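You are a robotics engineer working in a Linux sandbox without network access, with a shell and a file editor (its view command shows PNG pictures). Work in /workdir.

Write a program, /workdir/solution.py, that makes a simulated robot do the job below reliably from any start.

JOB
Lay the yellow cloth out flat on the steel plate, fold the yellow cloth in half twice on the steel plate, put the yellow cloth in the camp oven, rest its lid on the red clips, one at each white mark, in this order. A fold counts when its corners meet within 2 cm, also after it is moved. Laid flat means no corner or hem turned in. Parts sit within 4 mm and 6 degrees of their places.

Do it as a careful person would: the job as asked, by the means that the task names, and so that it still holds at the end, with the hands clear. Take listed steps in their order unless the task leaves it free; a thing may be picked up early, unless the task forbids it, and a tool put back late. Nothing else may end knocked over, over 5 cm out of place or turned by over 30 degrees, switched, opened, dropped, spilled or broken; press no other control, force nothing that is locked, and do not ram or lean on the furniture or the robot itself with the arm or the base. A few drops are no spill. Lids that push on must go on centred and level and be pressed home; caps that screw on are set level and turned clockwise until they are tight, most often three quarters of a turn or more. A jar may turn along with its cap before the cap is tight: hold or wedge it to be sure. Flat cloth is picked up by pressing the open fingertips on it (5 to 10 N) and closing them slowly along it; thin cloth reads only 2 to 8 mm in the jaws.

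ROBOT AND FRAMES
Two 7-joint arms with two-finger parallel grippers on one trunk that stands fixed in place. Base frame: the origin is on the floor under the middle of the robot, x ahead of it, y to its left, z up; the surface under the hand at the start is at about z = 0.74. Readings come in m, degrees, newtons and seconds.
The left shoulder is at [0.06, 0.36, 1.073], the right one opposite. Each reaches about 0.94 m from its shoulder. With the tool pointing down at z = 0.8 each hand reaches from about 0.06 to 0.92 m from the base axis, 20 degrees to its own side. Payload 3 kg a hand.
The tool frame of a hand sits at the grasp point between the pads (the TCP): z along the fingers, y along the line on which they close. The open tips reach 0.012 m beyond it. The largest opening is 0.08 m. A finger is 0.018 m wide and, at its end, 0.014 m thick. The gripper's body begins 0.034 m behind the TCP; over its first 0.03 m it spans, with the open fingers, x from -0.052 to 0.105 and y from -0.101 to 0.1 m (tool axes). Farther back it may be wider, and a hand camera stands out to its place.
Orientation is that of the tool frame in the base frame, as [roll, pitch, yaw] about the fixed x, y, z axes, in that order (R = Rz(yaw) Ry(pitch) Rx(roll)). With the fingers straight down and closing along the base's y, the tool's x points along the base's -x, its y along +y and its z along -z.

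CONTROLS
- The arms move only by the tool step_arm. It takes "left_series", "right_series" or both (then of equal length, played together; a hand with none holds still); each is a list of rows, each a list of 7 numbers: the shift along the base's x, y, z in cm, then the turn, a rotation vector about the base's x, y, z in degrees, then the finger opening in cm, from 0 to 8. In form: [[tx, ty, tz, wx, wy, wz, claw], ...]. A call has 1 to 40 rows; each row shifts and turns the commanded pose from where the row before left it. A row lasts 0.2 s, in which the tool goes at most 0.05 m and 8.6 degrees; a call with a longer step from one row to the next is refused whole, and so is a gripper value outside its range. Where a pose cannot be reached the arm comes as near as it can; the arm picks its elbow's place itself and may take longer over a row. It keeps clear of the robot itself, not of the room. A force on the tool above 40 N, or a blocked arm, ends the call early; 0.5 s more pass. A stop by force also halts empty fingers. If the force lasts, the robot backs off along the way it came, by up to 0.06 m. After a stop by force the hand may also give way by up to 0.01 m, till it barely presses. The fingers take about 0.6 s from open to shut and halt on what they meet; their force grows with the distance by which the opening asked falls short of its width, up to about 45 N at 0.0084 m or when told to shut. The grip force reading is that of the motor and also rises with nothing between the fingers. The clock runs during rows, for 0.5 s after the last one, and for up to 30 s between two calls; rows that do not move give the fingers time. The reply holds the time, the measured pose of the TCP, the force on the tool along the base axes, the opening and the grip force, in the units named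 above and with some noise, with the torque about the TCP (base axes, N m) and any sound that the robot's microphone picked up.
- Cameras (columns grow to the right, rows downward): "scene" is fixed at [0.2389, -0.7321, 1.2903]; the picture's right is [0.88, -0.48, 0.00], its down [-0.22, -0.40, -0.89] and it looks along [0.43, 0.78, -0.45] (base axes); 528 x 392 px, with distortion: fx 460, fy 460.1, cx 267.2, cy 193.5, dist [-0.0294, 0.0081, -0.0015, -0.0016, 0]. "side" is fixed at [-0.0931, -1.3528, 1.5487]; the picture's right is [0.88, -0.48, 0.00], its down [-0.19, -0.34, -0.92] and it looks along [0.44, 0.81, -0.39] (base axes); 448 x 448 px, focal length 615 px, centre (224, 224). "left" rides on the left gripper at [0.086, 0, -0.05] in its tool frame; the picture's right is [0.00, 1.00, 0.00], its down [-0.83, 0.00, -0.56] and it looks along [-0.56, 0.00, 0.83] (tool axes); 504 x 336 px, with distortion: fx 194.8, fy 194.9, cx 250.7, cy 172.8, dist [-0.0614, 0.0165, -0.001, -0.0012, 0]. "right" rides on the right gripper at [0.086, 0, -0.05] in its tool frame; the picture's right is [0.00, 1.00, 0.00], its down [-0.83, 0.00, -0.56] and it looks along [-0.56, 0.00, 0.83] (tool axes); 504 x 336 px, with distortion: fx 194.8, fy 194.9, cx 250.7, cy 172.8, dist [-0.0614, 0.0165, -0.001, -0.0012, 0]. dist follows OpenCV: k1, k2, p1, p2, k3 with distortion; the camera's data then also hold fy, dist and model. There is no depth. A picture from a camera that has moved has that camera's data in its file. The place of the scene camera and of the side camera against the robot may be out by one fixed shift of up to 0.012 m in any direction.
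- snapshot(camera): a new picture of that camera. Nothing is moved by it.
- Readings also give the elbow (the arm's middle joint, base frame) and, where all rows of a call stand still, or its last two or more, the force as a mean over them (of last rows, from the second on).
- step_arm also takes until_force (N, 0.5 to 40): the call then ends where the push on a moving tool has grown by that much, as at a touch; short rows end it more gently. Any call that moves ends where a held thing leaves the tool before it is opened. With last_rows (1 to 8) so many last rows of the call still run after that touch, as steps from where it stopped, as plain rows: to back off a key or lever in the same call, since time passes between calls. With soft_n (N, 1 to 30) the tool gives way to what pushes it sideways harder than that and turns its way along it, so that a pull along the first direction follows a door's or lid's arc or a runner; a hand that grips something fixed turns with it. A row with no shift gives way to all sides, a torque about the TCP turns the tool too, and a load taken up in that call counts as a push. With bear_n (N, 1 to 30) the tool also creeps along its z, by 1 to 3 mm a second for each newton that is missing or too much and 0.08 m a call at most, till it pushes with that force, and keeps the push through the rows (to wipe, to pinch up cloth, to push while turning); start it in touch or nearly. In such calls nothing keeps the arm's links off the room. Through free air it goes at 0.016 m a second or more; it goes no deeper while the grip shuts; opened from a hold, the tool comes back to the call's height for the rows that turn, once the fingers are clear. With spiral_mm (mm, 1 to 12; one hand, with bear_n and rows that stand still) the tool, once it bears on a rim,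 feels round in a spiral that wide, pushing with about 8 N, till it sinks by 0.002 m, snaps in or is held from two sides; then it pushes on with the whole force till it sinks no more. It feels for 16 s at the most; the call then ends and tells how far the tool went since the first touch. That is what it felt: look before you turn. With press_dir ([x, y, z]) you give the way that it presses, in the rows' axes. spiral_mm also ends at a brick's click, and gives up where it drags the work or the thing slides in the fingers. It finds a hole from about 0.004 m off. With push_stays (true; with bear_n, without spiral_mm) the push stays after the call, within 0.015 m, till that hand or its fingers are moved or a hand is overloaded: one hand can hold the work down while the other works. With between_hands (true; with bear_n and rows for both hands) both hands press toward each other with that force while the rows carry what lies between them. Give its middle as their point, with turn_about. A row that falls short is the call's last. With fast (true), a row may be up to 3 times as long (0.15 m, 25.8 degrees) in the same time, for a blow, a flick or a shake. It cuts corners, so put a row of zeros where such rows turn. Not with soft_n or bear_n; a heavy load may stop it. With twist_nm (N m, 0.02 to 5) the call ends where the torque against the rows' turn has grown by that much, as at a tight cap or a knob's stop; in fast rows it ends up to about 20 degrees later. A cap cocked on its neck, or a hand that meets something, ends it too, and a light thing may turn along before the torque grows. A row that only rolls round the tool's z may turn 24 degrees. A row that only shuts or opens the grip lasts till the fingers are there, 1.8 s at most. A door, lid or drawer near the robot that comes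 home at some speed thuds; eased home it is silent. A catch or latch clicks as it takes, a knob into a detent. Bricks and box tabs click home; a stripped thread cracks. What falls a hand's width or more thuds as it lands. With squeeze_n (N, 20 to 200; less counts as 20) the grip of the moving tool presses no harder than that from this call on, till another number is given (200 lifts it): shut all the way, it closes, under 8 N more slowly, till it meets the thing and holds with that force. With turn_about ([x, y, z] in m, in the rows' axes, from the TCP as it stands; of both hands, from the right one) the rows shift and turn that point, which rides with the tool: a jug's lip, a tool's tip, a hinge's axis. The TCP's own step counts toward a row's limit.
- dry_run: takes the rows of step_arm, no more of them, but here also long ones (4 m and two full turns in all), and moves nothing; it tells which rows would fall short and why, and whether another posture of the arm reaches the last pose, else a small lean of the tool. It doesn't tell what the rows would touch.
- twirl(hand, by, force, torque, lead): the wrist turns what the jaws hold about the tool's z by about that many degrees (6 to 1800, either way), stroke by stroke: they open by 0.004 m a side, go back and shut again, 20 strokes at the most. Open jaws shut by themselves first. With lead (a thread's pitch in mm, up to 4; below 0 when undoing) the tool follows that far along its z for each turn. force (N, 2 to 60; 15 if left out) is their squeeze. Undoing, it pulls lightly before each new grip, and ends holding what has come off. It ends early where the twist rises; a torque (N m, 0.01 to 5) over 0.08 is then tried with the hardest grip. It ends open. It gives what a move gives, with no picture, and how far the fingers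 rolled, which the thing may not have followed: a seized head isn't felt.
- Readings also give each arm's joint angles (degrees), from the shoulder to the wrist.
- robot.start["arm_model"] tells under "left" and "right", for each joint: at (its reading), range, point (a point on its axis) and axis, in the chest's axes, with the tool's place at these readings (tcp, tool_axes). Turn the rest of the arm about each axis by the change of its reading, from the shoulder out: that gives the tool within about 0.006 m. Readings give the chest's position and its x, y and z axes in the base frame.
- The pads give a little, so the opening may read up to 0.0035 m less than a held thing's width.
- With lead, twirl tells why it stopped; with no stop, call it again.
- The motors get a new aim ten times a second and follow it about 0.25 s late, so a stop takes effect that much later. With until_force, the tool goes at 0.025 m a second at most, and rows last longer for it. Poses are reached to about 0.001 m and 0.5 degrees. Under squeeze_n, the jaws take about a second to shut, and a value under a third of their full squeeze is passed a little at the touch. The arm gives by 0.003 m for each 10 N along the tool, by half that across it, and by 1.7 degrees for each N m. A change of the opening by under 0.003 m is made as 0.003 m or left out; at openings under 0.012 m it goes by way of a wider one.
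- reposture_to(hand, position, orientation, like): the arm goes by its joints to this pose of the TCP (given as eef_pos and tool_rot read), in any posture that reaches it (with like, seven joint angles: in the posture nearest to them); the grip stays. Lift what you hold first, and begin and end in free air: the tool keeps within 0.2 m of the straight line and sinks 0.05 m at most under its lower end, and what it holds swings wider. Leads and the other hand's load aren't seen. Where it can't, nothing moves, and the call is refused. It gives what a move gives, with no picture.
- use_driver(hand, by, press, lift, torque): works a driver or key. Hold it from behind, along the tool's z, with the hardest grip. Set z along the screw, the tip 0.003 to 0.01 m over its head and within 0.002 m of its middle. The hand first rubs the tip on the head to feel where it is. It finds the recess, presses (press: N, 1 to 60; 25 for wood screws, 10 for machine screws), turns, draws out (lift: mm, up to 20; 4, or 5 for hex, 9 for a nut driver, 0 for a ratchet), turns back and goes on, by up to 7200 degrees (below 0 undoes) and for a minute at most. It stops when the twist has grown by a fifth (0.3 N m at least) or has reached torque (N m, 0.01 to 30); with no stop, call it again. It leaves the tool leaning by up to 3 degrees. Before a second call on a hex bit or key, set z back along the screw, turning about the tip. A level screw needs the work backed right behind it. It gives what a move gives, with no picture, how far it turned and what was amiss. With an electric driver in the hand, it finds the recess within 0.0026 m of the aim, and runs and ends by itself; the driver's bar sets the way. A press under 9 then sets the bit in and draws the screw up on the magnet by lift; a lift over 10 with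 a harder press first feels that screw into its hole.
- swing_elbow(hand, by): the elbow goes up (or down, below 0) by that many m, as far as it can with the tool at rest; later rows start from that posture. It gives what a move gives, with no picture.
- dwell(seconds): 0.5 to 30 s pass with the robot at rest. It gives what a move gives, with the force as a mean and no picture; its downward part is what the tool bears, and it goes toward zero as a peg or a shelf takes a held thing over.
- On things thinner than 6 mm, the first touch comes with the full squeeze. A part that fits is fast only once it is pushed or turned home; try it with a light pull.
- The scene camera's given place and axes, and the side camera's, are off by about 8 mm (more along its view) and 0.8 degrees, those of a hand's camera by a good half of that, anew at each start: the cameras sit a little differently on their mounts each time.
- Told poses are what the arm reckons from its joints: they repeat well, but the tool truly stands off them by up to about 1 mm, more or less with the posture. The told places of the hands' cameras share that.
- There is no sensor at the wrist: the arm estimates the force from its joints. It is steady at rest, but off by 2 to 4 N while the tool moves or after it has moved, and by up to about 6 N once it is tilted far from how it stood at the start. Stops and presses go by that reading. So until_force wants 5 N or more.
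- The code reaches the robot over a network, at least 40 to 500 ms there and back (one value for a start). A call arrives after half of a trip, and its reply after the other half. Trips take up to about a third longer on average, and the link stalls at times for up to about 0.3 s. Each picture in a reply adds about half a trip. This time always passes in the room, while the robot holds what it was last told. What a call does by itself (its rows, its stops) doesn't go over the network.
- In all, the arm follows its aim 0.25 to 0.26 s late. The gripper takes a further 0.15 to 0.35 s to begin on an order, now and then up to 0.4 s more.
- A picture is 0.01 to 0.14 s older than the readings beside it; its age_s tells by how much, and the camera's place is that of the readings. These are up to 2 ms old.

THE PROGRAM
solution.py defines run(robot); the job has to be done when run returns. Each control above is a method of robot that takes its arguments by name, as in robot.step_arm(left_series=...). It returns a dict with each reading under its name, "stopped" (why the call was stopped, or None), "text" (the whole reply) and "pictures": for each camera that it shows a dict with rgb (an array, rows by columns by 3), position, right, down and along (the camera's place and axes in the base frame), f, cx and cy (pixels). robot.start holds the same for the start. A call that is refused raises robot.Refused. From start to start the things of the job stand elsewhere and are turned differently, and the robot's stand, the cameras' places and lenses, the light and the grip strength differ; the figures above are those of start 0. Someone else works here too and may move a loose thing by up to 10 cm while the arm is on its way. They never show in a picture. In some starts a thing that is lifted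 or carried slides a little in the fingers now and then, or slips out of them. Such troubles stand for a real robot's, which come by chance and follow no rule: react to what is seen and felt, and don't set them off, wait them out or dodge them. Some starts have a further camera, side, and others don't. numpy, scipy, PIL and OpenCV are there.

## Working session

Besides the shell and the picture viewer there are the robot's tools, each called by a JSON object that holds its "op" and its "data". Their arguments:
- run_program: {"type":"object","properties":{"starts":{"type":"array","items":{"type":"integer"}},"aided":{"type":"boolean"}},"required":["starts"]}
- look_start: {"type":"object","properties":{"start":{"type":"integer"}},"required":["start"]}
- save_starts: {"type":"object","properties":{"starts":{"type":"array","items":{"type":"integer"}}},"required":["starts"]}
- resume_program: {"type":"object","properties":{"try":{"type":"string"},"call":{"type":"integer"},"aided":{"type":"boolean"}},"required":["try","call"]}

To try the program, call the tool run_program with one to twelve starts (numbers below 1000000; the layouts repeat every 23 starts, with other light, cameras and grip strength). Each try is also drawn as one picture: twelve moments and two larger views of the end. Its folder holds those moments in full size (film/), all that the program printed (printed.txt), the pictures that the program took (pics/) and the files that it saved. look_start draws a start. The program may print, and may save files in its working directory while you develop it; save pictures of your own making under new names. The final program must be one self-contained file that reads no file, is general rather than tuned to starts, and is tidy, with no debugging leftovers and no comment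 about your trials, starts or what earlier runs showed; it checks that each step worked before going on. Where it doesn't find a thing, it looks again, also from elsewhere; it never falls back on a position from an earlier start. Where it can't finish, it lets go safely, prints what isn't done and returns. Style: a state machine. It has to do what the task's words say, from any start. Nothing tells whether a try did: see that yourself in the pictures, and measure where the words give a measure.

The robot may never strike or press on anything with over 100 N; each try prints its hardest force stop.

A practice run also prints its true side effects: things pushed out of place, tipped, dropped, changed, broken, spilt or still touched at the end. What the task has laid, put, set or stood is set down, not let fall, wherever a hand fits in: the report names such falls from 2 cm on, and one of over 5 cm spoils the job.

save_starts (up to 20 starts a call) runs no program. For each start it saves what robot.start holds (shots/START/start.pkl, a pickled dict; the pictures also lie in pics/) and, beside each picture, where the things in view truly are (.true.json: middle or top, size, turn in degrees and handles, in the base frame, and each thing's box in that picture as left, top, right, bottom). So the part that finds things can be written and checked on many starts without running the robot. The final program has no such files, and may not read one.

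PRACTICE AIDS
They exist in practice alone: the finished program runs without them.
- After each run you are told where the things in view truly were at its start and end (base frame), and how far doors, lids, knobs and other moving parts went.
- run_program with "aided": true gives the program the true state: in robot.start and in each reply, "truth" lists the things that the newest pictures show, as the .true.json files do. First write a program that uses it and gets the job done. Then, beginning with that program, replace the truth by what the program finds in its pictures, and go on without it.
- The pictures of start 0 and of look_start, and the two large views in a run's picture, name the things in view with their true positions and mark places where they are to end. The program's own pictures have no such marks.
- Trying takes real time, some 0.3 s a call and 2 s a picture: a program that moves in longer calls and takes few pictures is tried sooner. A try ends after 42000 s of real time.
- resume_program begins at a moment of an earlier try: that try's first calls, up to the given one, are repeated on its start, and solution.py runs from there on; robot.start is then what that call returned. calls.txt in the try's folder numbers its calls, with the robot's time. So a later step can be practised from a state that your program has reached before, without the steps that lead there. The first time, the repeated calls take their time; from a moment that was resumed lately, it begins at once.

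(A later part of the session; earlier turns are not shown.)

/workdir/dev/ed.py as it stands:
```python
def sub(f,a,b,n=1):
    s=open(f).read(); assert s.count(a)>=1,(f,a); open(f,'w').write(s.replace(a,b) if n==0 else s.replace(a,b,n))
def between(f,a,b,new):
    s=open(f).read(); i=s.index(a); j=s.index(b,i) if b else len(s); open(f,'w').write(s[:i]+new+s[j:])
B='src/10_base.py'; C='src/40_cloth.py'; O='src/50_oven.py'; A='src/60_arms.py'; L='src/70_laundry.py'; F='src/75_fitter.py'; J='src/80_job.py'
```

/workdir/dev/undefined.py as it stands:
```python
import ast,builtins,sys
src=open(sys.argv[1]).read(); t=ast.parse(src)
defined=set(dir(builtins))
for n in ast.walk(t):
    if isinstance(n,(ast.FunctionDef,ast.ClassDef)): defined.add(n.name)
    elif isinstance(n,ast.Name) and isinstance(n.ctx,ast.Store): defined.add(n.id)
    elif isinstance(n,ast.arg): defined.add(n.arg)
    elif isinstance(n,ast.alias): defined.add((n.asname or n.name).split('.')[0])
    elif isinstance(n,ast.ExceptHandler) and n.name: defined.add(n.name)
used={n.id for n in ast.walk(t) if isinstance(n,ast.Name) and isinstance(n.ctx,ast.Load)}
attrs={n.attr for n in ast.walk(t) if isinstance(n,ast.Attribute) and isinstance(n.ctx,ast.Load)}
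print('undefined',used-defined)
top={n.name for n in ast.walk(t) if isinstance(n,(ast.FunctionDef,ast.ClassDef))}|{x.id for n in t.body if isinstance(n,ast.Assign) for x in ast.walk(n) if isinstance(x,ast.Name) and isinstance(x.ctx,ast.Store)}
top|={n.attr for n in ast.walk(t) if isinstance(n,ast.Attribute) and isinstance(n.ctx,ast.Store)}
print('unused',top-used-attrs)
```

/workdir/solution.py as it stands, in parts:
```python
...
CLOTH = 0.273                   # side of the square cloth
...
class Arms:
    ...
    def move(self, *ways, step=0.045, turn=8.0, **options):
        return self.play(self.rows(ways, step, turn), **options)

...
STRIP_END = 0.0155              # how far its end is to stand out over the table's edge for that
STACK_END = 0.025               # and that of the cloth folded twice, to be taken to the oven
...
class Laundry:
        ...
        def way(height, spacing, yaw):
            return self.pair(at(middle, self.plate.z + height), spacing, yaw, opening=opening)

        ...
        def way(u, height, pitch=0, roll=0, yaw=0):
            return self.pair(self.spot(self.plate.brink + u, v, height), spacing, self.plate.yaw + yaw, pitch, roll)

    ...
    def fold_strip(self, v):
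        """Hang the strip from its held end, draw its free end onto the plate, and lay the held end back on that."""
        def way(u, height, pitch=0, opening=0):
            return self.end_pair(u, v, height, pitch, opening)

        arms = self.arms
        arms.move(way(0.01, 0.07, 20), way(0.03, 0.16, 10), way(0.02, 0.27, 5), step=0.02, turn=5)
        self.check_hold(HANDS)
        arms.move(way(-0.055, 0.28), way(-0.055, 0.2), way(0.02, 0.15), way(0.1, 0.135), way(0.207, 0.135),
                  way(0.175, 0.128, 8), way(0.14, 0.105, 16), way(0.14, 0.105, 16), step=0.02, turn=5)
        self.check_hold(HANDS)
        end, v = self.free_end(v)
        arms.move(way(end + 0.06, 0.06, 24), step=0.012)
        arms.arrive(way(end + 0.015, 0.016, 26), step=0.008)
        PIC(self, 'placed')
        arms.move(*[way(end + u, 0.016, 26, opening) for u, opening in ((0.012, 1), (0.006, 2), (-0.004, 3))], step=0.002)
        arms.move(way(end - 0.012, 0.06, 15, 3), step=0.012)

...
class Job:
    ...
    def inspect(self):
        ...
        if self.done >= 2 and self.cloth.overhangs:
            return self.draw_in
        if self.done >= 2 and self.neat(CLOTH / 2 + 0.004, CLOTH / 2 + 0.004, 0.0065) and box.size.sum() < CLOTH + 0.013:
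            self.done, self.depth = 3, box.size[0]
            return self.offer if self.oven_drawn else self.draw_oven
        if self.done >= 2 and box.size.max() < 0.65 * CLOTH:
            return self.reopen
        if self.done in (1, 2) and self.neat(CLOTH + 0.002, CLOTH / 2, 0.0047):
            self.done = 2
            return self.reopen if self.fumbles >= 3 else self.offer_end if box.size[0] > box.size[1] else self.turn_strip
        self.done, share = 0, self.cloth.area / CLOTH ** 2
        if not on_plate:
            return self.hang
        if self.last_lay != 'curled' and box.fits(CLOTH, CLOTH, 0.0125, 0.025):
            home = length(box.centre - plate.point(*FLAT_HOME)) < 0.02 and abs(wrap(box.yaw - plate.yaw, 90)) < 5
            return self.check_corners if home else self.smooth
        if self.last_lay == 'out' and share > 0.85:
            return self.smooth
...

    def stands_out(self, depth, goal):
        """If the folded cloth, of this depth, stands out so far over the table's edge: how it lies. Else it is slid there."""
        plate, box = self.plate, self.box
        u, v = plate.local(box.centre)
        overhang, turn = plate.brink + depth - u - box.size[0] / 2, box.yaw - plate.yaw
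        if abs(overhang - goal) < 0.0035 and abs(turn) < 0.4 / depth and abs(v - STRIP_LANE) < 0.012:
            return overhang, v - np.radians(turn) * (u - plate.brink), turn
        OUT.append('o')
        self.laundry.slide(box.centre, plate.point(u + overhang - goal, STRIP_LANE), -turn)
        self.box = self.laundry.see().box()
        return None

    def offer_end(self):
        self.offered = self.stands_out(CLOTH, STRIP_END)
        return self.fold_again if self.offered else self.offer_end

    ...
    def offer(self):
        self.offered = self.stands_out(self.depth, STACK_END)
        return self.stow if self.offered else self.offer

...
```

{"op": "resume_program", "data": {"try": "167_start329", "call": 193, "aided": true}}

```text
start 329: the program ran to its end; ended at 387 s after 42 calls; force stops 0; side effects: none; picture: runs/172_start329/film.png
truly, at the start (base frame, m): yellow cloth middle [0.676, 0.537, 0.759], its own corners [[0.672, 0.545, 0.741], [0.682, 0.451, 0.746], [0.697, 0.455, 0.763], [0.602, 0.611, 0.741]], 29% lying open; steel plate top [0.765, 0.085, 0.74], turned -90.0 degrees; oven top [0.83, -0.256, 0.766], turned -88.0 degrees; camp oven middle [0.83, -0.256, 0.786], turned -88.0 degrees; rim clip middle [0.595, -0.131, 0.76], turned -89.0 degrees; rim clip middle [0.596, -0.185, 0.76], turned -89.0 degrees; rim clip middle [0.597, -0.239, 0.76], turned -89.0 degrees; rim clip middle [0.598, -0.293, 0.76], turned -89.0 degrees; rim clip middle [0.6, -0.347, 0.76], turned -89.0 degrees; camp oven lid middle [0.923, 0.426, 0.766], turned -86.0 degrees; clip board middle [0.597, -0.239, 0.752], turned -89.0 degrees
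truly, at the end (base frame, m): yellow cloth middle [0.645, 0.107, 0.744], its own corners [[0.577, 0.173, 0.746], [0.577, 0.17, 0.743], [0.581, 0.171, 0.742], [0.587, 0.176, 0.741]], 26% lying open; steel plate top [0.765, 0.085, 0.74], turned -90.0 degrees; oven top [0.83, -0.256, 0.766], turned -88.0 degrees; camp oven middle [0.83, -0.256, 0.786], turned -88.0 degrees; rim clip middle [0.595, -0.131, 0.76], turned -89.0 degrees; rim clip middle [0.596, -0.185, 0.76], turned -89.0 degrees; rim clip middle [0.597, -0.239, 0.76], turned -89.0 degrees; rim clip middle [0.598, -0.293, 0.76], turned -89.0 degrees; rim clip middle [0.6, -0.347, 0.76], turned -89.0 degrees; camp oven lid middle [0.923, 0.426, 0.766], turned -86.0 degrees; clip board middle [0.597, -0.239, 0.752], turned -89.0 degrees
A (137 50 117) (40 73 0) (35 69 2) (137 59 113) (137 63 118)
end (32)
B (79 52 76) (40 68 0) (34 64 2) (81 60 72) (79 64 77)
D (44 51 45) (40 68 0) (34 64 2) (46 59 42) (44 63 46)
E (40 51 28) (40 68 0) (34 63 2) (42 60 24) (41 64 29)
G (29 52 77) (40 68 0) (34 63 1) (30 62 2) (30 65 5)
ov15(-15 -2)(-14 -4) e32/35,40 F2[12]2.8/2.6:140+138(-6 -5)(-10 -6)(-10 -3) 0.762
```

{"op": "resume_program", "data": {"try": "167_start329", "call": 193, "aided": true}}

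```text
start 329: the program ran to its end; ended at 389 s after 42 calls; force stops 0; side effects: none; picture: runs/173_start329/film.png
truly, at the start (base frame, m): yellow cloth middle [0.676, 0.537, 0.759], its own corners [[0.672, 0.545, 0.741], [0.682, 0.451, 0.746], [0.697, 0.455, 0.763], [0.602, 0.611, 0.741]], 29% lying open; steel plate top [0.765, 0.085, 0.74], turned -90.0 degrees; oven top [0.83, -0.256, 0.766], turned -88.0 degrees; camp oven middle [0.83, -0.256, 0.786], turned -88.0 degrees; rim clip middle [0.595, -0.131, 0.76], turned -89.0 degrees; rim clip middle [0.596, -0.185, 0.76], turned -89.0 degrees; rim clip middle [0.597, -0.239, 0.76], turned -89.0 degrees; rim clip middle [0.598, -0.293, 0.76], turned -89.0 degrees; rim clip middle [0.6, -0.347, 0.76], turned -89.0 degrees; camp oven lid middle [0.923, 0.426, 0.766], turned -86.0 degrees; clip board middle [0.597, -0.239, 0.752], turned -89.0 degrees
truly, at the end (base frame, m): yellow cloth middle [0.647, 0.105, 0.745], its own corners [[0.578, 0.171, 0.745], [0.579, 0.167, 0.742], [0.587, 0.17, 0.742], [0.593, 0.174, 0.741]], 27% lying open; steel plate top [0.765, 0.085, 0.74], turned -90.0 degrees; oven top [0.83, -0.256, 0.766], turned -88.0 degrees; camp oven middle [0.83, -0.256, 0.786], turned -88.0 degrees; rim clip middle [0.595, -0.131, 0.76], turned -89.0 degrees; rim clip middle [0.596, -0.185, 0.76], turned -89.0 degrees; rim clip middle [0.597, -0.239, 0.76], turned -89.0 degrees; rim clip middle [0.598, -0.293, 0.76], turned -89.0 degrees; rim clip middle [0.6, -0.347, 0.76], turned -89.0 degrees; camp oven lid middle [0.923, 0.426, 0.766], turned -86.0 degrees; clip board middle [0.597, -0.239, 0.752], turned -89.0 degrees
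A (137 51 118) (42 71 0) (37 67 2) (138 59 114) (137 63 118)
end (35)
B (75 51 82) (42 68 0) (36 64 2) (77 60 78) (75 64 83)
D (42 51 52) (42 68 0) (36 64 2) (44 59 48) (42 63 53)
E (43 52 27) (47 68 0) (41 64 3) (45 60 24) (43 64 28)
G (32 51 77) (46 68 0) (32 61 1) (40 64 1) (31 65 4)
ov15(-15 -2)(-14 -4) e35/37,42 F2[16]2.8/2.8:141+138(-14 -7)(-6 -4)(-15 -3) 0.762
```

{"op": "resume_program", "data": {"try": "167_start338", "call": 215, "aided": true}}

```text
start 338: the program ran to its end; ended at 461 s after 42 calls; force stops 0; side effects: none; picture: runs/174_start338/film.png
truly, at the start (base frame, m): yellow cloth middle [0.676, 0.537, 0.759], its own corners [[0.672, 0.545, 0.741], [0.682, 0.451, 0.746], [0.697, 0.455, 0.763], [0.602, 0.611, 0.741]], 29% lying open; steel plate top [0.765, 0.085, 0.74], turned -90.0 degrees; oven top [0.821, -0.274, 0.766], turned -89.0 degrees; camp oven middle [0.821, -0.274, 0.786], turned -89.0 degrees; rim clip middle [0.62, -0.116, 0.76], turned -88.0 degrees; rim clip middle [0.622, -0.17, 0.76], turned -88.0 degrees; rim clip middle [0.624, -0.224, 0.76], turned -88.0 degrees; rim clip middle [0.626, -0.278, 0.76], turned -88.0 degrees; rim clip middle [0.628, -0.332, 0.76], turned -88.0 degrees; camp oven lid middle [0.933, 0.465, 0.766], turned -87.0 degrees; clip board middle [0.624, -0.224, 0.752], turned -88.0 degrees
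truly, at the end (base frame, m): yellow cloth middle [0.645, 0.106, 0.745], its own corners [[0.576, 0.174, 0.745], [0.577, 0.171, 0.743], [0.584, 0.171, 0.742], [0.587, 0.175, 0.741]], 26% lying open; steel plate top [0.765, 0.085, 0.74], turned -90.0 degrees; oven top [0.821, -0.274, 0.766], turned -89.0 degrees; camp oven middle [0.821, -0.274, 0.786], turned -89.0 degrees; rim clip middle [0.62, -0.116, 0.76], turned -88.0 degrees; rim clip middle [0.622, -0.17, 0.76], turned -88.0 degrees; rim clip middle [0.624, -0.224, 0.76], turned -88.0 degrees; rim clip middle [0.626, -0.278, 0.76], turned -88.0 degrees; rim clip middle [0.628, -0.332, 0.76], turned -88.0 degrees; camp oven lid middle [0.933, 0.465, 0.766], turned -87.0 degrees; clip board middle [0.624, -0.224, 0.752], turned -88.0 degrees
A (136 51 117) (41 72 3) (38 69 5) (137 62 113) (136 65 119)
end (35)
B (82 51 76) (41 68 3) (38 65 5) (83 61 73) (82 64 78)
D (47 51 46) (41 68 3) (38 65 5) (48 61 42) (47 65 48)
E (42 51 27) (41 68 1) (38 65 2) (44 61 24) (42 64 29)
G (32 51 76) (41 69 0) (38 65 1) (31 65 2) (30 68 4)
ov15(-17 -1)(-14 -5) e35/38,41 F2[12]2.6/2.6:142+139(-3 -4)(-10 -4)(-11 -1) 0.758
```

```bash
cd /workdir/dev; cat > e9.py <<'EOF'
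from ed import *
sub(L,"""        arms.move(way(end + 0.06, 0.06, 24), step=0.012)
""","""        arms.move(way(end + 0.053, 0.064, 24), step=0.012)
        arms.move(way(end + 0.019, 0.034, 26), way(end + 0.019, 0.034, 26), step=0.008)     # from lower, it would drag the free end
""")
sub(J,"""            self.done = 2
            return self.reopen if""","""            self.done, self.depth = 2, box.size.max() - 0.004
            return self.reopen if""")
sub(J,"self.offered = self.stands_out(CLOTH, STRIP_END)","self.offered = self.stands_out(STRIP_END)")
sub(J,"self.offered = self.stands_out(self.depth, STACK_END)","self.offered = self.stands_out(STACK_END)")
sub(J,'''    def stands_out(self, depth, goal):
        """If the folded cloth, of this depth, stands out so far over the table's edge: how it lies. Else it is slid there."""
        plate, box = self.plate, self.box''','''    def stands_out(self, goal):
        """If the folded cloth stands out so far over the table's edge: how it lies. Else it is slid there."""
        plate, box, depth = self.plate, self.box, self.depth''')
EOF
python3 e9.py; cat final.py; python3 final.py; python3 undefined.py ../solution.py; wc ../solution.py; cat src/20_view.py src/30_plate.py; sed -n '140,210p' src/50_oven.py
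```

```text
# builds the clean single file
import re,glob,sys
s=''.join(open(f).read() for f in sorted(glob.glob('/workdir/dev/src/*.py')))
out=[l for l in s.split('\n') if not re.match(r'\s*(LOG[A-Z]+\(|OUT[.\[]|TAG\[|PIC\(|log\()',l)]
s='\n'.join(out).rstrip('\n')+'\n'
s=re.sub(r'\n{4,}','\n\n\n',s)
open('/workdir/solution.py','w').write(s)
print(len(s.split('\n')),'lines; longest',max(map(len,out)), 'leftovers',re.findall(r'\b(?:LOG\w+|OUT|TAG|PIC|VAR|log)\b(?!\(picture)',s))
2272 lines; longest 142 leftovers ['log']
undefined set()
unused {'__init__'}
  2271  13629 114409 ../solution.py
# ---------------------------------------------------------------- pictures

GREEN, WARM, LIGHT = range(3)


class View:
    """A hand camera's picture, as log colours against those of the table top.

    The channels are GREEN (green over red and blue), WARM (red over blue) and LIGHT. Pixels
    that show the hand itself are NaN. Where little of the table shows, its colour is the one given.
    """

    def __init__(self, picture, tcp, axes, opening, mount, table=None):
        self.told_place = np.array(picture['position'], float)
        self.told_axes = np.array([picture['right'], picture['down'], picture['along']], float).T
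        self.focal = np.array([picture['f'], picture.get('fy', picture['f'])], float)
        self.centre = np.array([picture['cx'], picture['cy']], float)
        self.dist = np.array(picture.get('dist', np.zeros(5)), float)
        self.remount(mount)
        r, g, b = np.moveaxis(np.log(picture['rgb'].astype(np.float32) + 4), 2, 0)
        self.colours = np.dstack([g - (r + b) / 2, r - b, (r + g + b) / 3])
        self.colours[self._hand_mask(tcp, axes, opening)] = np.nan
        self.table = self._table_colour(table)
        self.colours -= self.table

    def remount(self, mount):
        """Correct the told camera pose by a shift and a turn in the camera's own axes."""
        self.place = self.told_place + self.told_axes @ mount[:3]
        self.axes = self.told_axes @ Rotation.from_rotvec(mount[3:], degrees=True).as_matrix()

    def _hand_mask(self, tcp, axes, opening):
        mask = np.zeros(self.colours.shape[:2], np.uint8)
        for side in (-1, 1):
            span = side * (opening / 2 + np.array([-0.004, 0.021]))
            finger = box_corners((-0.013, 0.013), span, (-0.036, TIP + 0.003))
            cv2.fillConvexPoly(mask, cv2.convexHull(self.project(tcp + finger @ axes.T).astype(np.int32)), 1)
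        mask[int(self.project(tcp + axes @ [0.036, 0, -0.027])[1]):] = 1
        return mask > 0

    def _table_colour(self, last):
        smooth = cv2.blur(self.colours, (5, 5)).reshape(-1, 3)
        green = smooth[(smooth[:, GREEN] > 0.07) & (np.abs(smooth[:, WARM]) < 0.22) & (smooth[:, LIGHT] > 3.6)]
        if len(green) < 6000 and last is not None:
            return last
        if len(green) < 1500:
            raise Trouble('the table top is not in the picture')
        rough = np.median(green, axis=0)
        return np.median(green[np.abs(green[:, WARM] - rough[WARM]) < 0.05], axis=0)

    def project(self, points):
        q = (np.asarray(points, float) - self.place) @ self.axes
        depth = np.maximum(q[..., 2], 1e-3)
        x, y = q[..., 0] / depth, q[..., 1] / depth
        r2 = np.minimum(x * x + y * y, 4.0)
        k1, k2, p1, p2, k3 = self.dist
        gain = 1 + r2 * (k1 + r2 * (k2 + r2 * k3))
        flat = np.stack([x * gain + 2 * p1 * x * y + p2 * (r2 + 2 * x * x),
                         y * gain + 2 * p2 * x * y + p1 * (r2 + 2 * y * y)], -1)
        return np.clip(flat * self.focal + self.centre, -3000, 3000)

    def rays(self, pixels):
        """Lines of sight in the camera's own axes."""
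        flat = (np.asarray(pixels, float).reshape(-1, 1, 2) - self.centre) / self.focal
        stop = (cv2.TERM_CRITERIA_COUNT, 30, 0)
        return at(cv2.undistortPointsIter(flat, np.eye(3), self.dist, None, None, stop)[:, 0], 1.0)

    def drop(self, rays, z):
        """Where lines of sight meet the height z."""
        ways = rays @ self.axes.T
        return (self.place + ways * ((z - self.place[2]) / ways[:, 2])[:, None])[:, :2]

    def sample(self, points):
        """The colours seen at points in space."""
        pixels = self.project(points).astype(np.float32)
        grid = pixels.reshape(-1, pixels.shape[-2], 2)
        seen = cv2.remap(self.colours, grid, None, cv2.INTER_LINEAR, borderValue=(np.nan,) * 3)
        return seen.reshape(pixels.shape[:-1] + (3,))


class Plan:
    """A view redrawn as a square map of one height; rows run along y, columns along x."""

    def __init__(self, view, centre, reach, z, step):
        self.step, self.z = step, z
        self.origin = np.asarray(centre, float)[:2] - reach
        ticks = np.arange(int(2 * reach / step) + 1)
        self.xy = self.points(np.dstack(np.meshgrid(ticks, ticks)))
        self.colours = view.sample(at(self.xy, z))

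    def points(self, cells):
        return self.origin + self.step * np.asarray(cells, float)

    def read(self, layer, points):
        """The values of a layer of this map at points."""
        cells = (np.asarray(points) - self.origin) / self.step
        return ndimage.map_coordinates(layer.astype(np.float32), [cells[..., 1], cells[..., 0]], order=1)


def find_step(view, points, normals, z, reach, level):
    """Trace an edge: near each point, where level(colours) passes from below 0 to above 0 along the normal.

    Returns the places found and which of the points they belong to.
    """
    offsets = np.arange(-reach - 0.004, reach + 0.0041, 0.0005)
    levels = level(view.sample(at(points[:, None] + normals[..., None, :] * offsets[:, None], z)))
    levels = np.clip(levels, -1, 1)
    span = 8
    sums = np.cumsum(np.nan_to_num(levels), 1) / span
    after, before = sums[:, 2 * span:] - sums[:, span:-span], sums[:, span:-span] - sums[:, :-2 * span]
    best = np.argmax(after - before, 1)
    rows = np.arange(len(points))
    window = levels[rows[:, None], best[:, None] + np.arange(1, 2 * span + 1)]
    good = (window[:, :3].mean(1) < -0.5) & (window[:, -3:].mean(1) > 0.5) & np.isfinite(window).all(1)
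    low, high = window[:, :3].mean(1, keepdims=True), window[:, -3:].mean(1, keepdims=True)
    share = ((window - low) / np.maximum(high - low, 1e-3)).mean(1)
    shift = offsets[best] + 0.00025 + 0.008 * (1 - share)
    return (points + normals * shift[:, None])[good], good


# ---------------------------------------------------------------- the plate and the cameras' mounts

def greenness(colours):
    """About 1 on the table top, about -1 on bare steel, NaN on anything coloured."""
    level = 1 + colours[..., GREEN] / 0.052
    return np.where(np.abs(colours[..., WARM]) < 0.12, level, np.nan)


@dataclass
class Plate:
    """The steel plate; its own axes u and v run away from the robot and to the left."""
    centre: np.ndarray
    yaw: float
    half: np.ndarray
    z: float
    brink: float                # u of the table's near edge

    def point(self, u, v):
        return self.centre + u * unit(self.yaw) + v * unit(self.yaw + 90)

    def local(self, xy):
        return (np.asarray(xy)[..., :2] - self.centre) @ np.array([unit(self.yaw), unit(self.yaw + 90)]).T

    def sides(self):
        """Outward normal, distance from the middle and half length of each side."""
        return [(unit(self.yaw + 90 * k), self.half[k % 2], self.half[1 - k % 2]) for k in range(4)]


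def find_plate(views):
    """The grey rectangle in the green top, from the straight colour steps in all the views."""
    middle, step, bins = np.array([0.75, 0.0]), 0.004, 400
    places, slopes = [], []
    for view in views:
        plan = Plan(view, middle, 0.55, SURFACE_Z, step)
        level = cv2.GaussianBlur(np.clip(greenness(plan.colours), -1, 1), (3, 3), 0)
        slope = np.nan_to_num(np.dstack(np.gradient(level)[::-1]))
        steep = np.linalg.norm(slope, axis=2) > 0.25
        places.append(plan.xy[steep] - middle)
        slopes.append(slope[steep])
    places, slopes = np.vstack(places), np.vstack(slopes)
    ticks = (np.arange(bins) - bins / 2 + 0.5) * step
    widths = ticks[None, :] - ticks[:, None]

    def profile(angle):
        rise = slopes @ unit(angle)
        square = np.abs(rise) > 0.95 * np.linalg.norm(slopes, axis=1)
        cells = (places @ unit(angle) / step + bins / 2).astype(int)
        return ndimage.gaussian_filter1d(np.bincount(cells[square], rise[square], bins), 1.0)

    def span(angle):
        rise = profile(angle)
        score = np.sqrt(np.outer(np.maximum(-rise, 0), np.maximum(rise, 0))) * ((widths > 0.29) & (widths < 0.5))
        low, high = np.unravel_index(np.argmax(score), score.shape)
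        return score[low, high], ticks[low], ticks[high]

    yaw = max(np.arange(-30.0, 30.1), key=lambda a: span(a)[0] + span(a + 90)[0])
    (deep, near, far), (wide, right, left) = span(yaw), span(yaw + 90)
    if min(deep, wide) < 8:
        raise Trouble('the steel plate is not in sight')
    brink = ticks[np.argmax(profile(yaw) * (ticks < near))]
    centre = middle + unit(yaw) * (near + far) / 2 + unit(yaw + 90) * (right + left) / 2
    return Plate(centre, yaw, np.array([far - near, left - right]) / 2, SURFACE_Z, brink - (near + far) / 2)


def calibrate(views, plate):
    """Fit both cameras' mounts and the plate so that all views agree on the plate's edges."""
    def unpack(x):
        mounts = {'left': x[0:6], 'right': x[6:12]}
        for hand in HANDS:
            for view in views[hand]:
                view.remount(mounts[hand])
        return mounts, Plate(x[12:14], x[14], x[15:17], x[17], plate.brink)

    def misfit(x):
        sides = unpack(x)[1].sides()
        parts = [x[:12] / np.tile([0.005] * 3 + [0.5] * 3, 2), [(x[17] - SURFACE_Z) / 0.004]]
        for view, k, rays in traces:
            gaps = (view.drop(rays, x[17]) - x[12:14]) @ sides[k][0] - sides[k][1]
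            parts.append(gaps / 0.002)
        return np.concatenate(parts)

    x = np.r_[np.zeros(12), plate.centre, plate.yaw, plate.half, plate.z]
    for reach in (0.02, 0.004):
        guess, traces = unpack(x)[1], []
        for view in views['left'] + views['right']:
            for k, (normal, distance, half) in enumerate(guess.sides()):
                along = np.linspace(-0.92, 0.92, 30)[:, None] * half * np.array([-normal[1], normal[0]])
                found, _ = find_step(view, guess.centre + normal * distance + along, normal, guess.z, reach, greenness)
                if len(found) >= 5:
                    traces.append((view, k, view.rays(view.project(at(found, guess.z)))))
        if len(traces) < 12:
            raise Trouble('too few edges of the steel plate are in sight')
        x = least_squares(misfit, x, loss='soft_l1', f_scale=0.5, x_scale='jac').x
    if np.median(np.abs(misfit(x)[13:])) > 0.5:
        raise Trouble('the views of the steel plate disagree')
    return unpack(x)


def find_brink(views, plate):
    """The u of the table's near edge, traced in calibrated views."""
    line = plate.point(plate.brink, 0) + np.linspace(-0.3, 0.3, 120)[:, None] * unit(plate.yaw + 90)
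    found = np.vstack([find_step(view, line, unit(plate.yaw), plate.z, 0.016, greenness)[0] for view in views])
    LOGRIM('brink', len(found))
    if len(found) < 15:
        raise Trouble('the edge of the table is not in sight')
    return float(np.median(plate.local(found)[:, 0]))




def find_clips(view, around, reach, z):
    """The red things whose tops are at the height z, the nearest to around first."""
    plan = Plan(view, around, reach, z, 0.00025 if reach < 0.05 else 0.001)
    labels, count = ndimage.label(red(plan))
    clips = []
    for k in range(count):
        points = plan.xy[labels == k + 1]
        if 0.3 < len(points) * plan.step ** 2 / CLIP.prod() < 4:
            middle, along = fit_line(points)
            size = np.sqrt(12) * np.std((points - middle) @ np.array([along, [-along[1], along[0]]]).T, axis=0)
            yaw = heading(along) if size[0] > 1.25 * size[1] else cv2.minAreaRect(np.float32(1000 * points))[2]
            clips.append(Clip(middle, yaw, size))
    return sorted(clips, key=lambda clip: length(clip.place - around))


def find_rail_clips(view, around, z):
    """The clips that have the wood of their board on both sides."""
    def on_board(clip):
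        sides = clip.place + np.outer((-0.016, 0.016), unit(clip.yaw + 90))
        return (view.sample(at(sides, z + BOARD_TOP))[:, WARM] > 0.25).all()

    return list(filter(on_board, find_clips(view, around, 0.6, z + RAIL_TOP + CLIP_BACK)))


def clip_attitude(views, clip, z):
    """How a clip lies on a flat top: its axes across and toward its open side, chosen so that its outline fits the views."""
    plans = [Plan(view, clip.place, 0.04, z + 0.008, 0.00025) for view in views]
    half = (CLIP_BACK + CLIP_LEG) / 2
    blocks = [box_corners((-CLIP[0] / 2, CLIP[0] / 2), y, z) for y, z in (
        ((-CLIP[1] / 2, CLIP[1] / 2), (-half, CLIP_BACK - half)),
        ((-CLIP[1] / 2, -CLIP_SLOT / 2), (-half, half)), ((CLIP_SLOT / 2, CLIP[1] / 2), (-half, half)))]

    def misfit(axes):
        corners = np.array(blocks) @ np.array([np.cross(*axes), *axes])
        corners += at(clip.place, z - corners[..., 2].min())
        total = 0.0
        for view, plan in zip(views, plans):
            seen, drawn = np.float32(red(plan)), np.zeros(plan.xy.shape[:2], np.float32)
            for block in corners:
                cells = (view.drop((block - view.place) @ view.axes, plan.z) - plan.origin) / plan.step
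                cv2.fillConvexPoly(drawn, cv2.convexHull(np.int32(np.round(cells))), 1)
            drawn = ndimage.shift(drawn, np.subtract(ndimage.center_of_mass(seen), ndimage.center_of_mass(drawn)), order=1)
            total += np.sum(cv2.GaussianBlur(drawn - seen, (0, 0), 4) ** 2)
        return total

    ways = [at(unit(clip.yaw), 0), at(unit(clip.yaw + 90), 0), UP]
    attitudes = [(across, sign * mouth) for across, mouth in permutations(ways, 2) for sign in (1, -1)]
    LOGATT(attitudes, [misfit(a) for a in attitudes])
    return min(attitudes, key=misfit)


def find_lid(view, around, z):
    """The lid from above, its underside taken to be at the height z."""
    centre = find_rim(view, around, 0.17, LID - WALL, z + LID_EDGE)
    if centre is None:
        raise Trouble('the lid is not in sight')
    ticks = np.arange(-0.02, 0.0201, 0.0005)

    def bar(yaw):
        grid = centre + 0.5 * ticks[:, None, None] * unit(yaw + 90) + ticks[:, None] * unit(yaw)
        return np.nansum(np.diff(view.sample(at(grid, z + HANDLE))[..., LIGHT].mean(1)) ** 2)

    yaws = np.arange(-90.0, 90)
    bars = ndimage.gaussian_filter1d([bar(yaw) for yaw in yaws], 1.5, mode='wrap')
    if bars.max() <= 12 * np.median(bars):
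        raise Trouble('the handle of the lid is not in sight')
    return Lid(centre, yaws[np.argmax(bars)], z)
```

```bash
cd /workdir/dev; cat src/77_gleaner.py
```

```text
# ---------------------------------------------------------------- getting a fallen clip back

BENCH_YAW = 135                 # of the right hand when it sets a loose clip down on the plate
SPAN = 4.2                      # the opening with which it goes for one


def filled(x, y, z):
    """Points throughout a block and its mirror image in y."""
    points = box_corners(*(np.linspace(low, high, int((high - low) / 0.008) + 2) for low, high in (x, y, z)))
    return np.vstack([points, points * (1, -1, 1)])


def hand_points(opening):
    """Fingertips, knuckles, body, back box, camera and camera stalk of a hand, in its tool frame."""
    pad = opening / 200
    return np.vstack([filled(*block) for block in (
        ((-0.009, 0.009), (pad, pad + 0.014), (-0.01, TIP)), ((-0.011, 0.011), (pad + 0.004, pad + 0.026), (-0.034, -0.015)),
        ((-0.019, 0.019), (0.0, 0.094), (-0.1, -0.034)), ((-0.052, -0.02), (0.0, 0.015), (-0.08, -0.04)),
        ((0.072, 0.105), (0.0, 0.015), (-0.065, -0.035)), ((0.02, 0.072), (0.0, 0.006), (-0.11, -0.075)))])


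class Gleaner:
    """How the right hand finds a loose clip, brings it to a free place on the plate, the bench, and stands it up."""

    def __init__(self, fitter, plate):
        self.arms, self.fitter, self.plate, self.z = fitter.arms, fitter, plate, plate.z
        self.oven = self.rail = None    # the rail as its middle and its direction
        self.taken = np.ones(5, bool)   # which of the oven's marks have a clip
        self.view = None                # in which the loose clip was found

    @property
    def bench(self):
        def cost(place):
            return 10 * max(0.0, RIM + 0.15 - length(place - self.oven.centre)) + length(place - SHOULDER['right'])

        return min((self.plate.point(u, v) for u, v in product(np.arange(-0.14, 0.1, 0.01), np.arange(-0.12, 0.12, 0.01))), key=cost)

    def beside_rail(self, points):
        """How far points lie to the side of the clips' rail; far, if they are beyond its ends."""
        middle, along = self.rail
        return np.where(np.abs((points - middle) @ along) < 0.132, np.abs((points - middle) @ (-along[1], along[0])), 1.0)

    def floor(self, points):
        """The height at which a clip lies at these points."""
        inside = np.linalg.norm(points - self.oven.centre, axis=-1) < RIM
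        return self.z + np.maximum(OVEN_FLOOR * inside, BOARD_TOP * (self.beside_rail(points) < 0.022))

    def relief(self, points):
        """The height that a hand has to keep above at these points."""
        x, y = np.moveaxis(points - self.oven.centre, -1, 0)
        out, angle = np.hypot(x, y) - RIM, np.degrees(np.arctan2(y, x)) - self.oven.yaw
        at_clip = (np.abs(wrap(angle, 72)) < 6) & self.taken[np.int32(np.round(angle / 72)) % 5]
        parts = (RIM_TOP * (np.abs(out) < 0.0037), (RIM_TOP + CLIP_BACK) * ((np.abs(out) < 0.008) & at_clip),
                 LUG_TOP * ((out > 0) & (out < 0.022) & (np.abs(wrap(angle - 90, 180)) < 16)),
                 RAIL_TOP * (self.beside_rail(points) < 0.0045))
        return np.maximum(self.floor(points), self.z + np.max(parts, 0))

    def loose(self, view):
        """The clips in a view that are neither at a mark nor on the rail, each with the height of what it is on."""
        camera, level, found = view.place, self.z + 0.035, []
        for clip in find_clips(view, camera[:2], 0.3, level):
            on_rim, in_oven, on_rail, on_table = (
                camera[:2] + (clip.place - camera[:2]) * (camera[2] - self.z - height) / (camera[2] - level)
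                for height in (RIM_TOP - 0.002, OVEN_FLOOR + 0.009, RAIL_TOP - 0.002, 0.009))
            out = length(on_rim - self.oven.centre) - RIM
            if abs(out) < 0.007 and clip.size.prod() > 1.4 * CLIP.prod():
                if abs(wrap(heading(on_rim - self.oven.centre) - self.oven.yaw, 72)) > 9:
                    found.append((Clip(on_rim, clip.yaw, clip.size), self.z + RIM_TOP))
            elif out < 0 or self.beside_rail(on_rail) > 0.0055:
                place = in_oven if out < 0 else on_table
                found.append((Clip(place, clip.yaw, clip.size), float(self.floor(place))))
        return [(clip, floor) for clip, floor in found
                if length(clip.place - SHOULDER['right']) < 0.92 and self.plate.local(clip.place)[0] > self.plate.brink]

    def find(self, last):
        """A loose clip and the height of what it is on, looked for where it was last and then all round the oven."""
        centre = self.oven.centre
        for place in (last, centre, *ring(centre, RIM + 0.04, np.array([180, 120, -120, 60, -60])), self.bench):
            for clip, _ in self.loose(self.fitter.look_down('right', place, self.z + RIM_TOP + 0.2, opening=8)):
                spoke = clip.place - centre
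                above = clip.place + 0.03 * np.sign(length(spoke) - RIM) * unit(heading(spoke))
                self.view = self.fitter.look_down('right', above, self.z + RIM_TOP + 0.14, opening=8)
                for near, floor in self.loose(self.view):
                    if length(near.place - clip.place) < 0.025:
                        return near, floor
        raise Unseen('no loose clip is in sight')

    def on_bench(self, clip):
        return length(clip.place - self.bench) < 0.03 and abs(wrap(clip.yaw - BENCH_YAW, 90)) < 15

    def room(self, around, opening):
        """A test of whether the right hand, so far open, gets to a pose near this place without touching anything."""
        ticks, hand = np.arange(-170, 171) * 0.0015, hand_points(opening)
        relief = self.relief(around + np.dstack(np.meshgrid(ticks, ticks, indexing='ij')))
        middle = 65 + heading(around - SHOULDER['right'])

        def test(pose):
            points = pose.place + hand @ pose.axes.T
            cells = np.int32(np.round((points[:, :2] - around) / 0.0015)) + 170
            yaw = attitude('right', pose.axes)[2]
            x, y, z = wrist('right', pose.place, pose.axes) - at(self.oven.centre, self.z + RIM_TOP)
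            return ((points[:, 2] > relief[cells[:, 0], cells[:, 1]] + 0.001).all() and np.hypot(np.hypot(x, y) - RIM, z) > 0.088
                    and reach_left('right', pose.place, pose.axes) > 0.003 and abs(yaw - middle) < 162 and yaw < 240)

        return test

    def grip(self, clip, floor):
        """The best pose in which the hand has room to take a clip, and its lean; None if there is none."""
        def cost(choice):
            yaw, lean, roll, short = choice
            return abs(wrap(yaw - clip.yaw, 90)) / 60 + abs(lean) / 200 + abs(roll) / 30 + abs(short) * 80

        has_room = self.room(clip.place, SPAN)
        for yaw, lean, roll, short in sorted(product(range(0, 360, 10), range(-40, 21, 5), (-10, 0, 10), np.arange(-2, 3) * 0.004), key=cost):
            axes = tipped(yaw + 90, roll) @ tool(yaw, lean)
            pose = Pose(at(clip.place + short * unit(yaw), floor + 0.0075) - TIP * axes[:, 2], axes)
            if has_room(pose):
                return pose, lean
        return None

    def furrow(self, clip, side, finger, tilt, gap):
        """A curve along which the side of one finger pushes a clip away from the oven's wall: the poses, each with the clip's place.

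        The other finger stays outside the wall. The hand is tilted outward and the fingertip keeps this gap from the wall.
        """
        centre, bend = self.oven.centre, 0.045
        start = heading(clip.place - centre) + side * np.interp(length(clip.place - centre), (0.1, 0.112), (25, 8))
        for outward in start + side * np.arange(-15, 80, 9):
            pushed = clip.place + bend * (unit(outward) - unit(start))
            behind = pushed - 0.019 * unit(outward + 90 * side)
            spoke = heading(behind - centre)
            axes = tipped(spoke + wrap(outward - spoke) / 2, tilt) @ tool(outward + 90 * finger)
            tip = box_corners((-0.009, 0.009), (0.04 * finger, 0.054 * finger), (TIP,)) @ axes.T
            place = at(behind - tip[:, :2].mean(0), self.z + OVEN_FLOOR + 0.003 - tip[:, 2].min())
            excess = np.linalg.norm((place + tip)[:, :2] - centre, axis=1).max() + gap - RIM + WALL / 2
            yield Pose(place - at(max(0.0, excess) * unit(spoke), 0), axes, 8), pushed

    def rake(self, clip, side):
        """Get a clip away from the oven's wall, along the furrow that takes it farthest; toward this side, if that is as good."""
        arms, has_room, options = self.arms, self.room(clip.place, 8), []
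        for choice in product((side, -side), (1, -1), (38, 35, 41), (0.0025, 0.005, 0.009)):
            poses, radius = [], RIM
            for pose, pushed in self.furrow(clip, *choice):
                on_cloth = self.view.sample(at(pushed[None], self.z + OVEN_FLOOR + 0.005))[0, WARM] > 0.3 and len(poses) > 4
                if radius < 0.084 or on_cloth or not has_room(pose):
                    break
                poses.append(pose)
                radius = length(pushed - self.oven.centre)
            if len(poses) > 3:
                options.append((max(radius, 0.086) + 2 * choice[3] + 0.006 * (choice[0] != side), choice, poses))
        if not options:
            raise Trouble('the hand has no room beside the loose clip')
        _, choice, (first, *poses) = min(options, key=lambda option: option[0])
        LOGRAKE(choice, len(poses))
        arms.fly('right', Pose(first.place + 0.1 * UP, first.axes, 8))
        arms.arrive({'right': Pose(first.place + 0.024 * UP, first.axes)}, within=0.001, step=0.02)
        with suppress(Unreachable):
            arms.move({'right': Pose(arms.tcp('right') - 0.034 * UP)}, step=0.003, until_force=6)
            high = arms.tcp('right')[2] + 0.004 - first.place[2]
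            LOGRAKE('high', round(1000 * high))
            if high < 0.007:
                arms.move({'right': Pose(first.place + high * UP)})
                arms.move(*[{'right': Pose(pose.place + high * UP, pose.axes)} for pose in poses], step=0.004, turn=3, until_force=12)
        arms.rise(('right',), self.z + RIM_TOP + 0.05)

    def take(self, pose):
        arms = self.arms
        arms.fly('right', Pose(at(pose.place, self.z + 0.17), pose.axes, SPAN))
        arms.arrive({'right': Pose(pose.place + 0.022 * UP, pose.axes)}, within=0.001, step=0.02)
        if arms.move({'right': Pose(arms.tcp('right') - 0.022 * UP)}, step=0.003, until_force=7):
            arms.move({'right': Pose(arms.tcp('right') + 0.002 * UP)})
        arms.work(('right',), [3, 2.2, 1.4, 0, 0])
        if not self.has_clip():
            raise Slipped('the loose clip is not in the fingers')

    def has_clip(self):
        return self.arms.holds('right') and self.arms.width('right') > 0.009

    def set_down(self, lean):
        """Set the held clip down on the bench, with the hand at this lean."""
        arms, axes = self.arms, tool(BENCH_YAW, lean)

        def tips(height):
            return Pose(at(self.bench, self.z + height) - TIP * axes[:, 2], axes)

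        arms.carry('right', tips(0.035 if length(arms.tcp('right')[:2] - self.bench) < 0.04 else RIM_TOP + 0.04))
        arms.move({'right': tips(0.024)}, step=0.02)
        arms.move({'right': tips(0.003)}, step=0.002, until_force=6)
        arms.work(('right',), [2, 2.6, 3.2, SPAN])
        arms.rise(('right',), self.z + 0.06)

    def attitude(self, place):
        """A clip on the bench from above and from two sides: the clip, and its axes across and toward its open side."""
        toward, z = BENCH_YAW - 180, self.z + 0.01 + CLOSE_UP
        views = [self.fitter.look_down('right', place + shift, z, toward, 8)
                 for shift in (-0.07 * unit(toward), 0.08 * unit(toward + 90), 0)]
        seen = find_clips(views[-1], place, 0.04, self.z + 0.015)
        if not seen:
            raise Slipped('the clip is not on the plate')
        return seen[0], *clip_attitude(views, seen[0], self.z)

    def turn_over(self, clip, way):
        """Turn a clip on the bench over, so that its side which faces this way goes down."""
        axes = tool(way, 22)
        self.take(Pose(at(clip.place, self.z + 0.0065) - TIP * axes[:, 2], axes))
        self.set_down(-46)
```

```bash
cd /workdir/runs; grep -h "^[a-z_]*: " 13[4-9]_*/log.txt 14[0-6]_*/log.txt 167_*/log.txt 2>/dev/null | sort | uniq -c | sort -rn; ls -d 134_* 144_* 146_* 167_* | wc -l; grep -l "^stow: " */log.txt; cd ../dev; cat slips.py | head -20
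```

```text
     18 fold_again: the fingers do not hold just the two layers
     16 rescue_lid: the handle of the lid is not in the fingers
     11 set_clip: a pose is out of reach
     10 fetch_lid: a pose is out of reach
      9 take_clip: the clip is not in sight
      8 set_clip: a hand lost its hold
      7 take_clip: it is not to be found
      7 spread: a hand lost its hold
      6 spread: the cloth is not in the fingers
      4 rescue_lid: the lid is not in sight
      4 hang: the cloth is not in the fingers
      3 take_clip: the clip is not in the fingers
      3 rest_lid: the lid does not come down on its seat
      3 rest_lid: the handle of the lid is not in the fingers
      2 rest_lid: a hand lost its hold
      2 fetch_lid: a hand lost its hold
      1 unfold: too little of the cloth is in the fingers
      1 take_clip: a move was stopped: stopped in row 1 (right hand): the force on the tool passed its limit at 74 N (the readings are from after the stop); the commanded pose is now the measured one
      1 take_clip: a move was stopped: stopped in row 1 (right hand): the force on the tool passed its limit at 48 N (the readings are from after the stop); the commanded pose is now the measured one
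      1 take_clip: a move was stopped: stopped in row 1 (right hand): the force on the tool passed its limit at 40 N (the readings are from after the stop); the commanded pose is now the measured one
      1 take_clip: a hand lost its hold
      1 stand_clip: a hand lost its hold
      1 rest_lid: the handle of the lid is not in sight
      1 hang: too little of the cloth is in the fingers
      1 hang: a hand lost its hold
      1 find_clip: the loose clip is not in the fingers
      1 find_clip: no loose clip is in sight
      1 fetch_lid: the lid does not come down on its seat
      1 fetch_lid: the fingers met the lid too soon
      1 draw_oven: the wall of the oven is not in the fingers
48
import re,glob,sys,numpy as np
tot={}
for f in sorted(glob.glob('/workdir/runs/*/log.txt')):
    if int(f.split('/')[3][:3])<int(sys.argv[1]): continue
    hold={}
    for l in open(f):
        m=re.match(r'  (\d+\.\d) ',l)
        if not m: continue
        t=float(m.group(1))
        for h,p,w in re.findall(r'([lr])\(([-\d ]+)\) q\S+ y\S+ w(\S+)',l):
            p=np.array(p.split(),float); w=float(w); kind='clip' if 17<w<19.6 and h=='r' and p[1]<-50 else 'lid' if 9<w<13.5 and p[0]>600 and p[2]>770 else None
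            H=hold.get(h)
            if H and (kind==H['k']): H['d']+=np.linalg.norm(p-H['p']); H['p']=p; H['w'].append(w); H['t1']=t; continue
            if H:
                lost='left the tool' in l and w<8
                if H['d']>40: T=tot.setdefault((f.split('/')[3],H['k']),[0,0,0]); T[0]+=1; T[1]+=H['d']; T[2]+=lost
                if lost: print(f.split('/')[3],H['k'],'held %.0fs'%(t-H['t']),'%.0fmm'%(H['d']+np.linalg.norm(p-H['p'])),'at',p,'w',H['w'][0],H['w'][-1])
                hold[h]=None
            if kind: hold[h]=dict(k=kind,t=t,t1=t,d=0,p=p,w=[w])
for k in ('clip','lid'):
```

```bash
cd /workdir; ls; wc -l solution.py; ls dev | head -100; ls dev/src
```

```text
dev
pics
runs
shots
solution.py
start0
2271 solution.py
arch.py
base0.py
base1.py
callat.py
cam0.py
clipt.py
ctx.sh
e1.py
e2.py
e3.py
e4.py
e5.py
e6.py
e7.py
e8.py
e9.py
ed.py
errs.sh
exp1.py
exp10.py
exp11.py
exp12.py
exp13.py
exp14.py
exp15.py
exp16.py
exp17.py
exp18.py
exp19.py
exp2.py
exp20.py
exp21.py
exp22.py
exp23.py
exp24.py
exp25.py
exp26.py
exp27.py
exp28.py
exp29.py
exp3.py
exp30.py
exp31.py
exp32.py
exp33.py
exp34.py
exp35.py
exp36.py
exp37.py
exp38.py
exp39.py
exp4.py
exp40.py
exp41.py
exp42.py
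exp43.py
exp44.py
exp45.py
exp46.py
exp47.py
exp48.py
exp5.py
exp6.py
exp7.py
exp8.py
exp9.py
f1.py
f2.py
final.py
folds.py
hp.py
hq.py
hv.py
ik.py
lib.py
m023.pkl
mk.sh
mont.py
moved.py
out.sh
pics3.py
queue.txt
res.sh
ridge.py
seq.py
shows.py
side.py
slips.py
src
src_old1
src_old2
src_old3
src_old4
src_old5
src_old6
src_old7
src_old8
strip.py
t_box.py
t_cal.py
10_base.py
20_view.py
30_plate.py
40_cloth.py
50_oven.py
60_arms.py
70_laundry.py
75_fitter.py
77_gleaner.py
80_job.py
```

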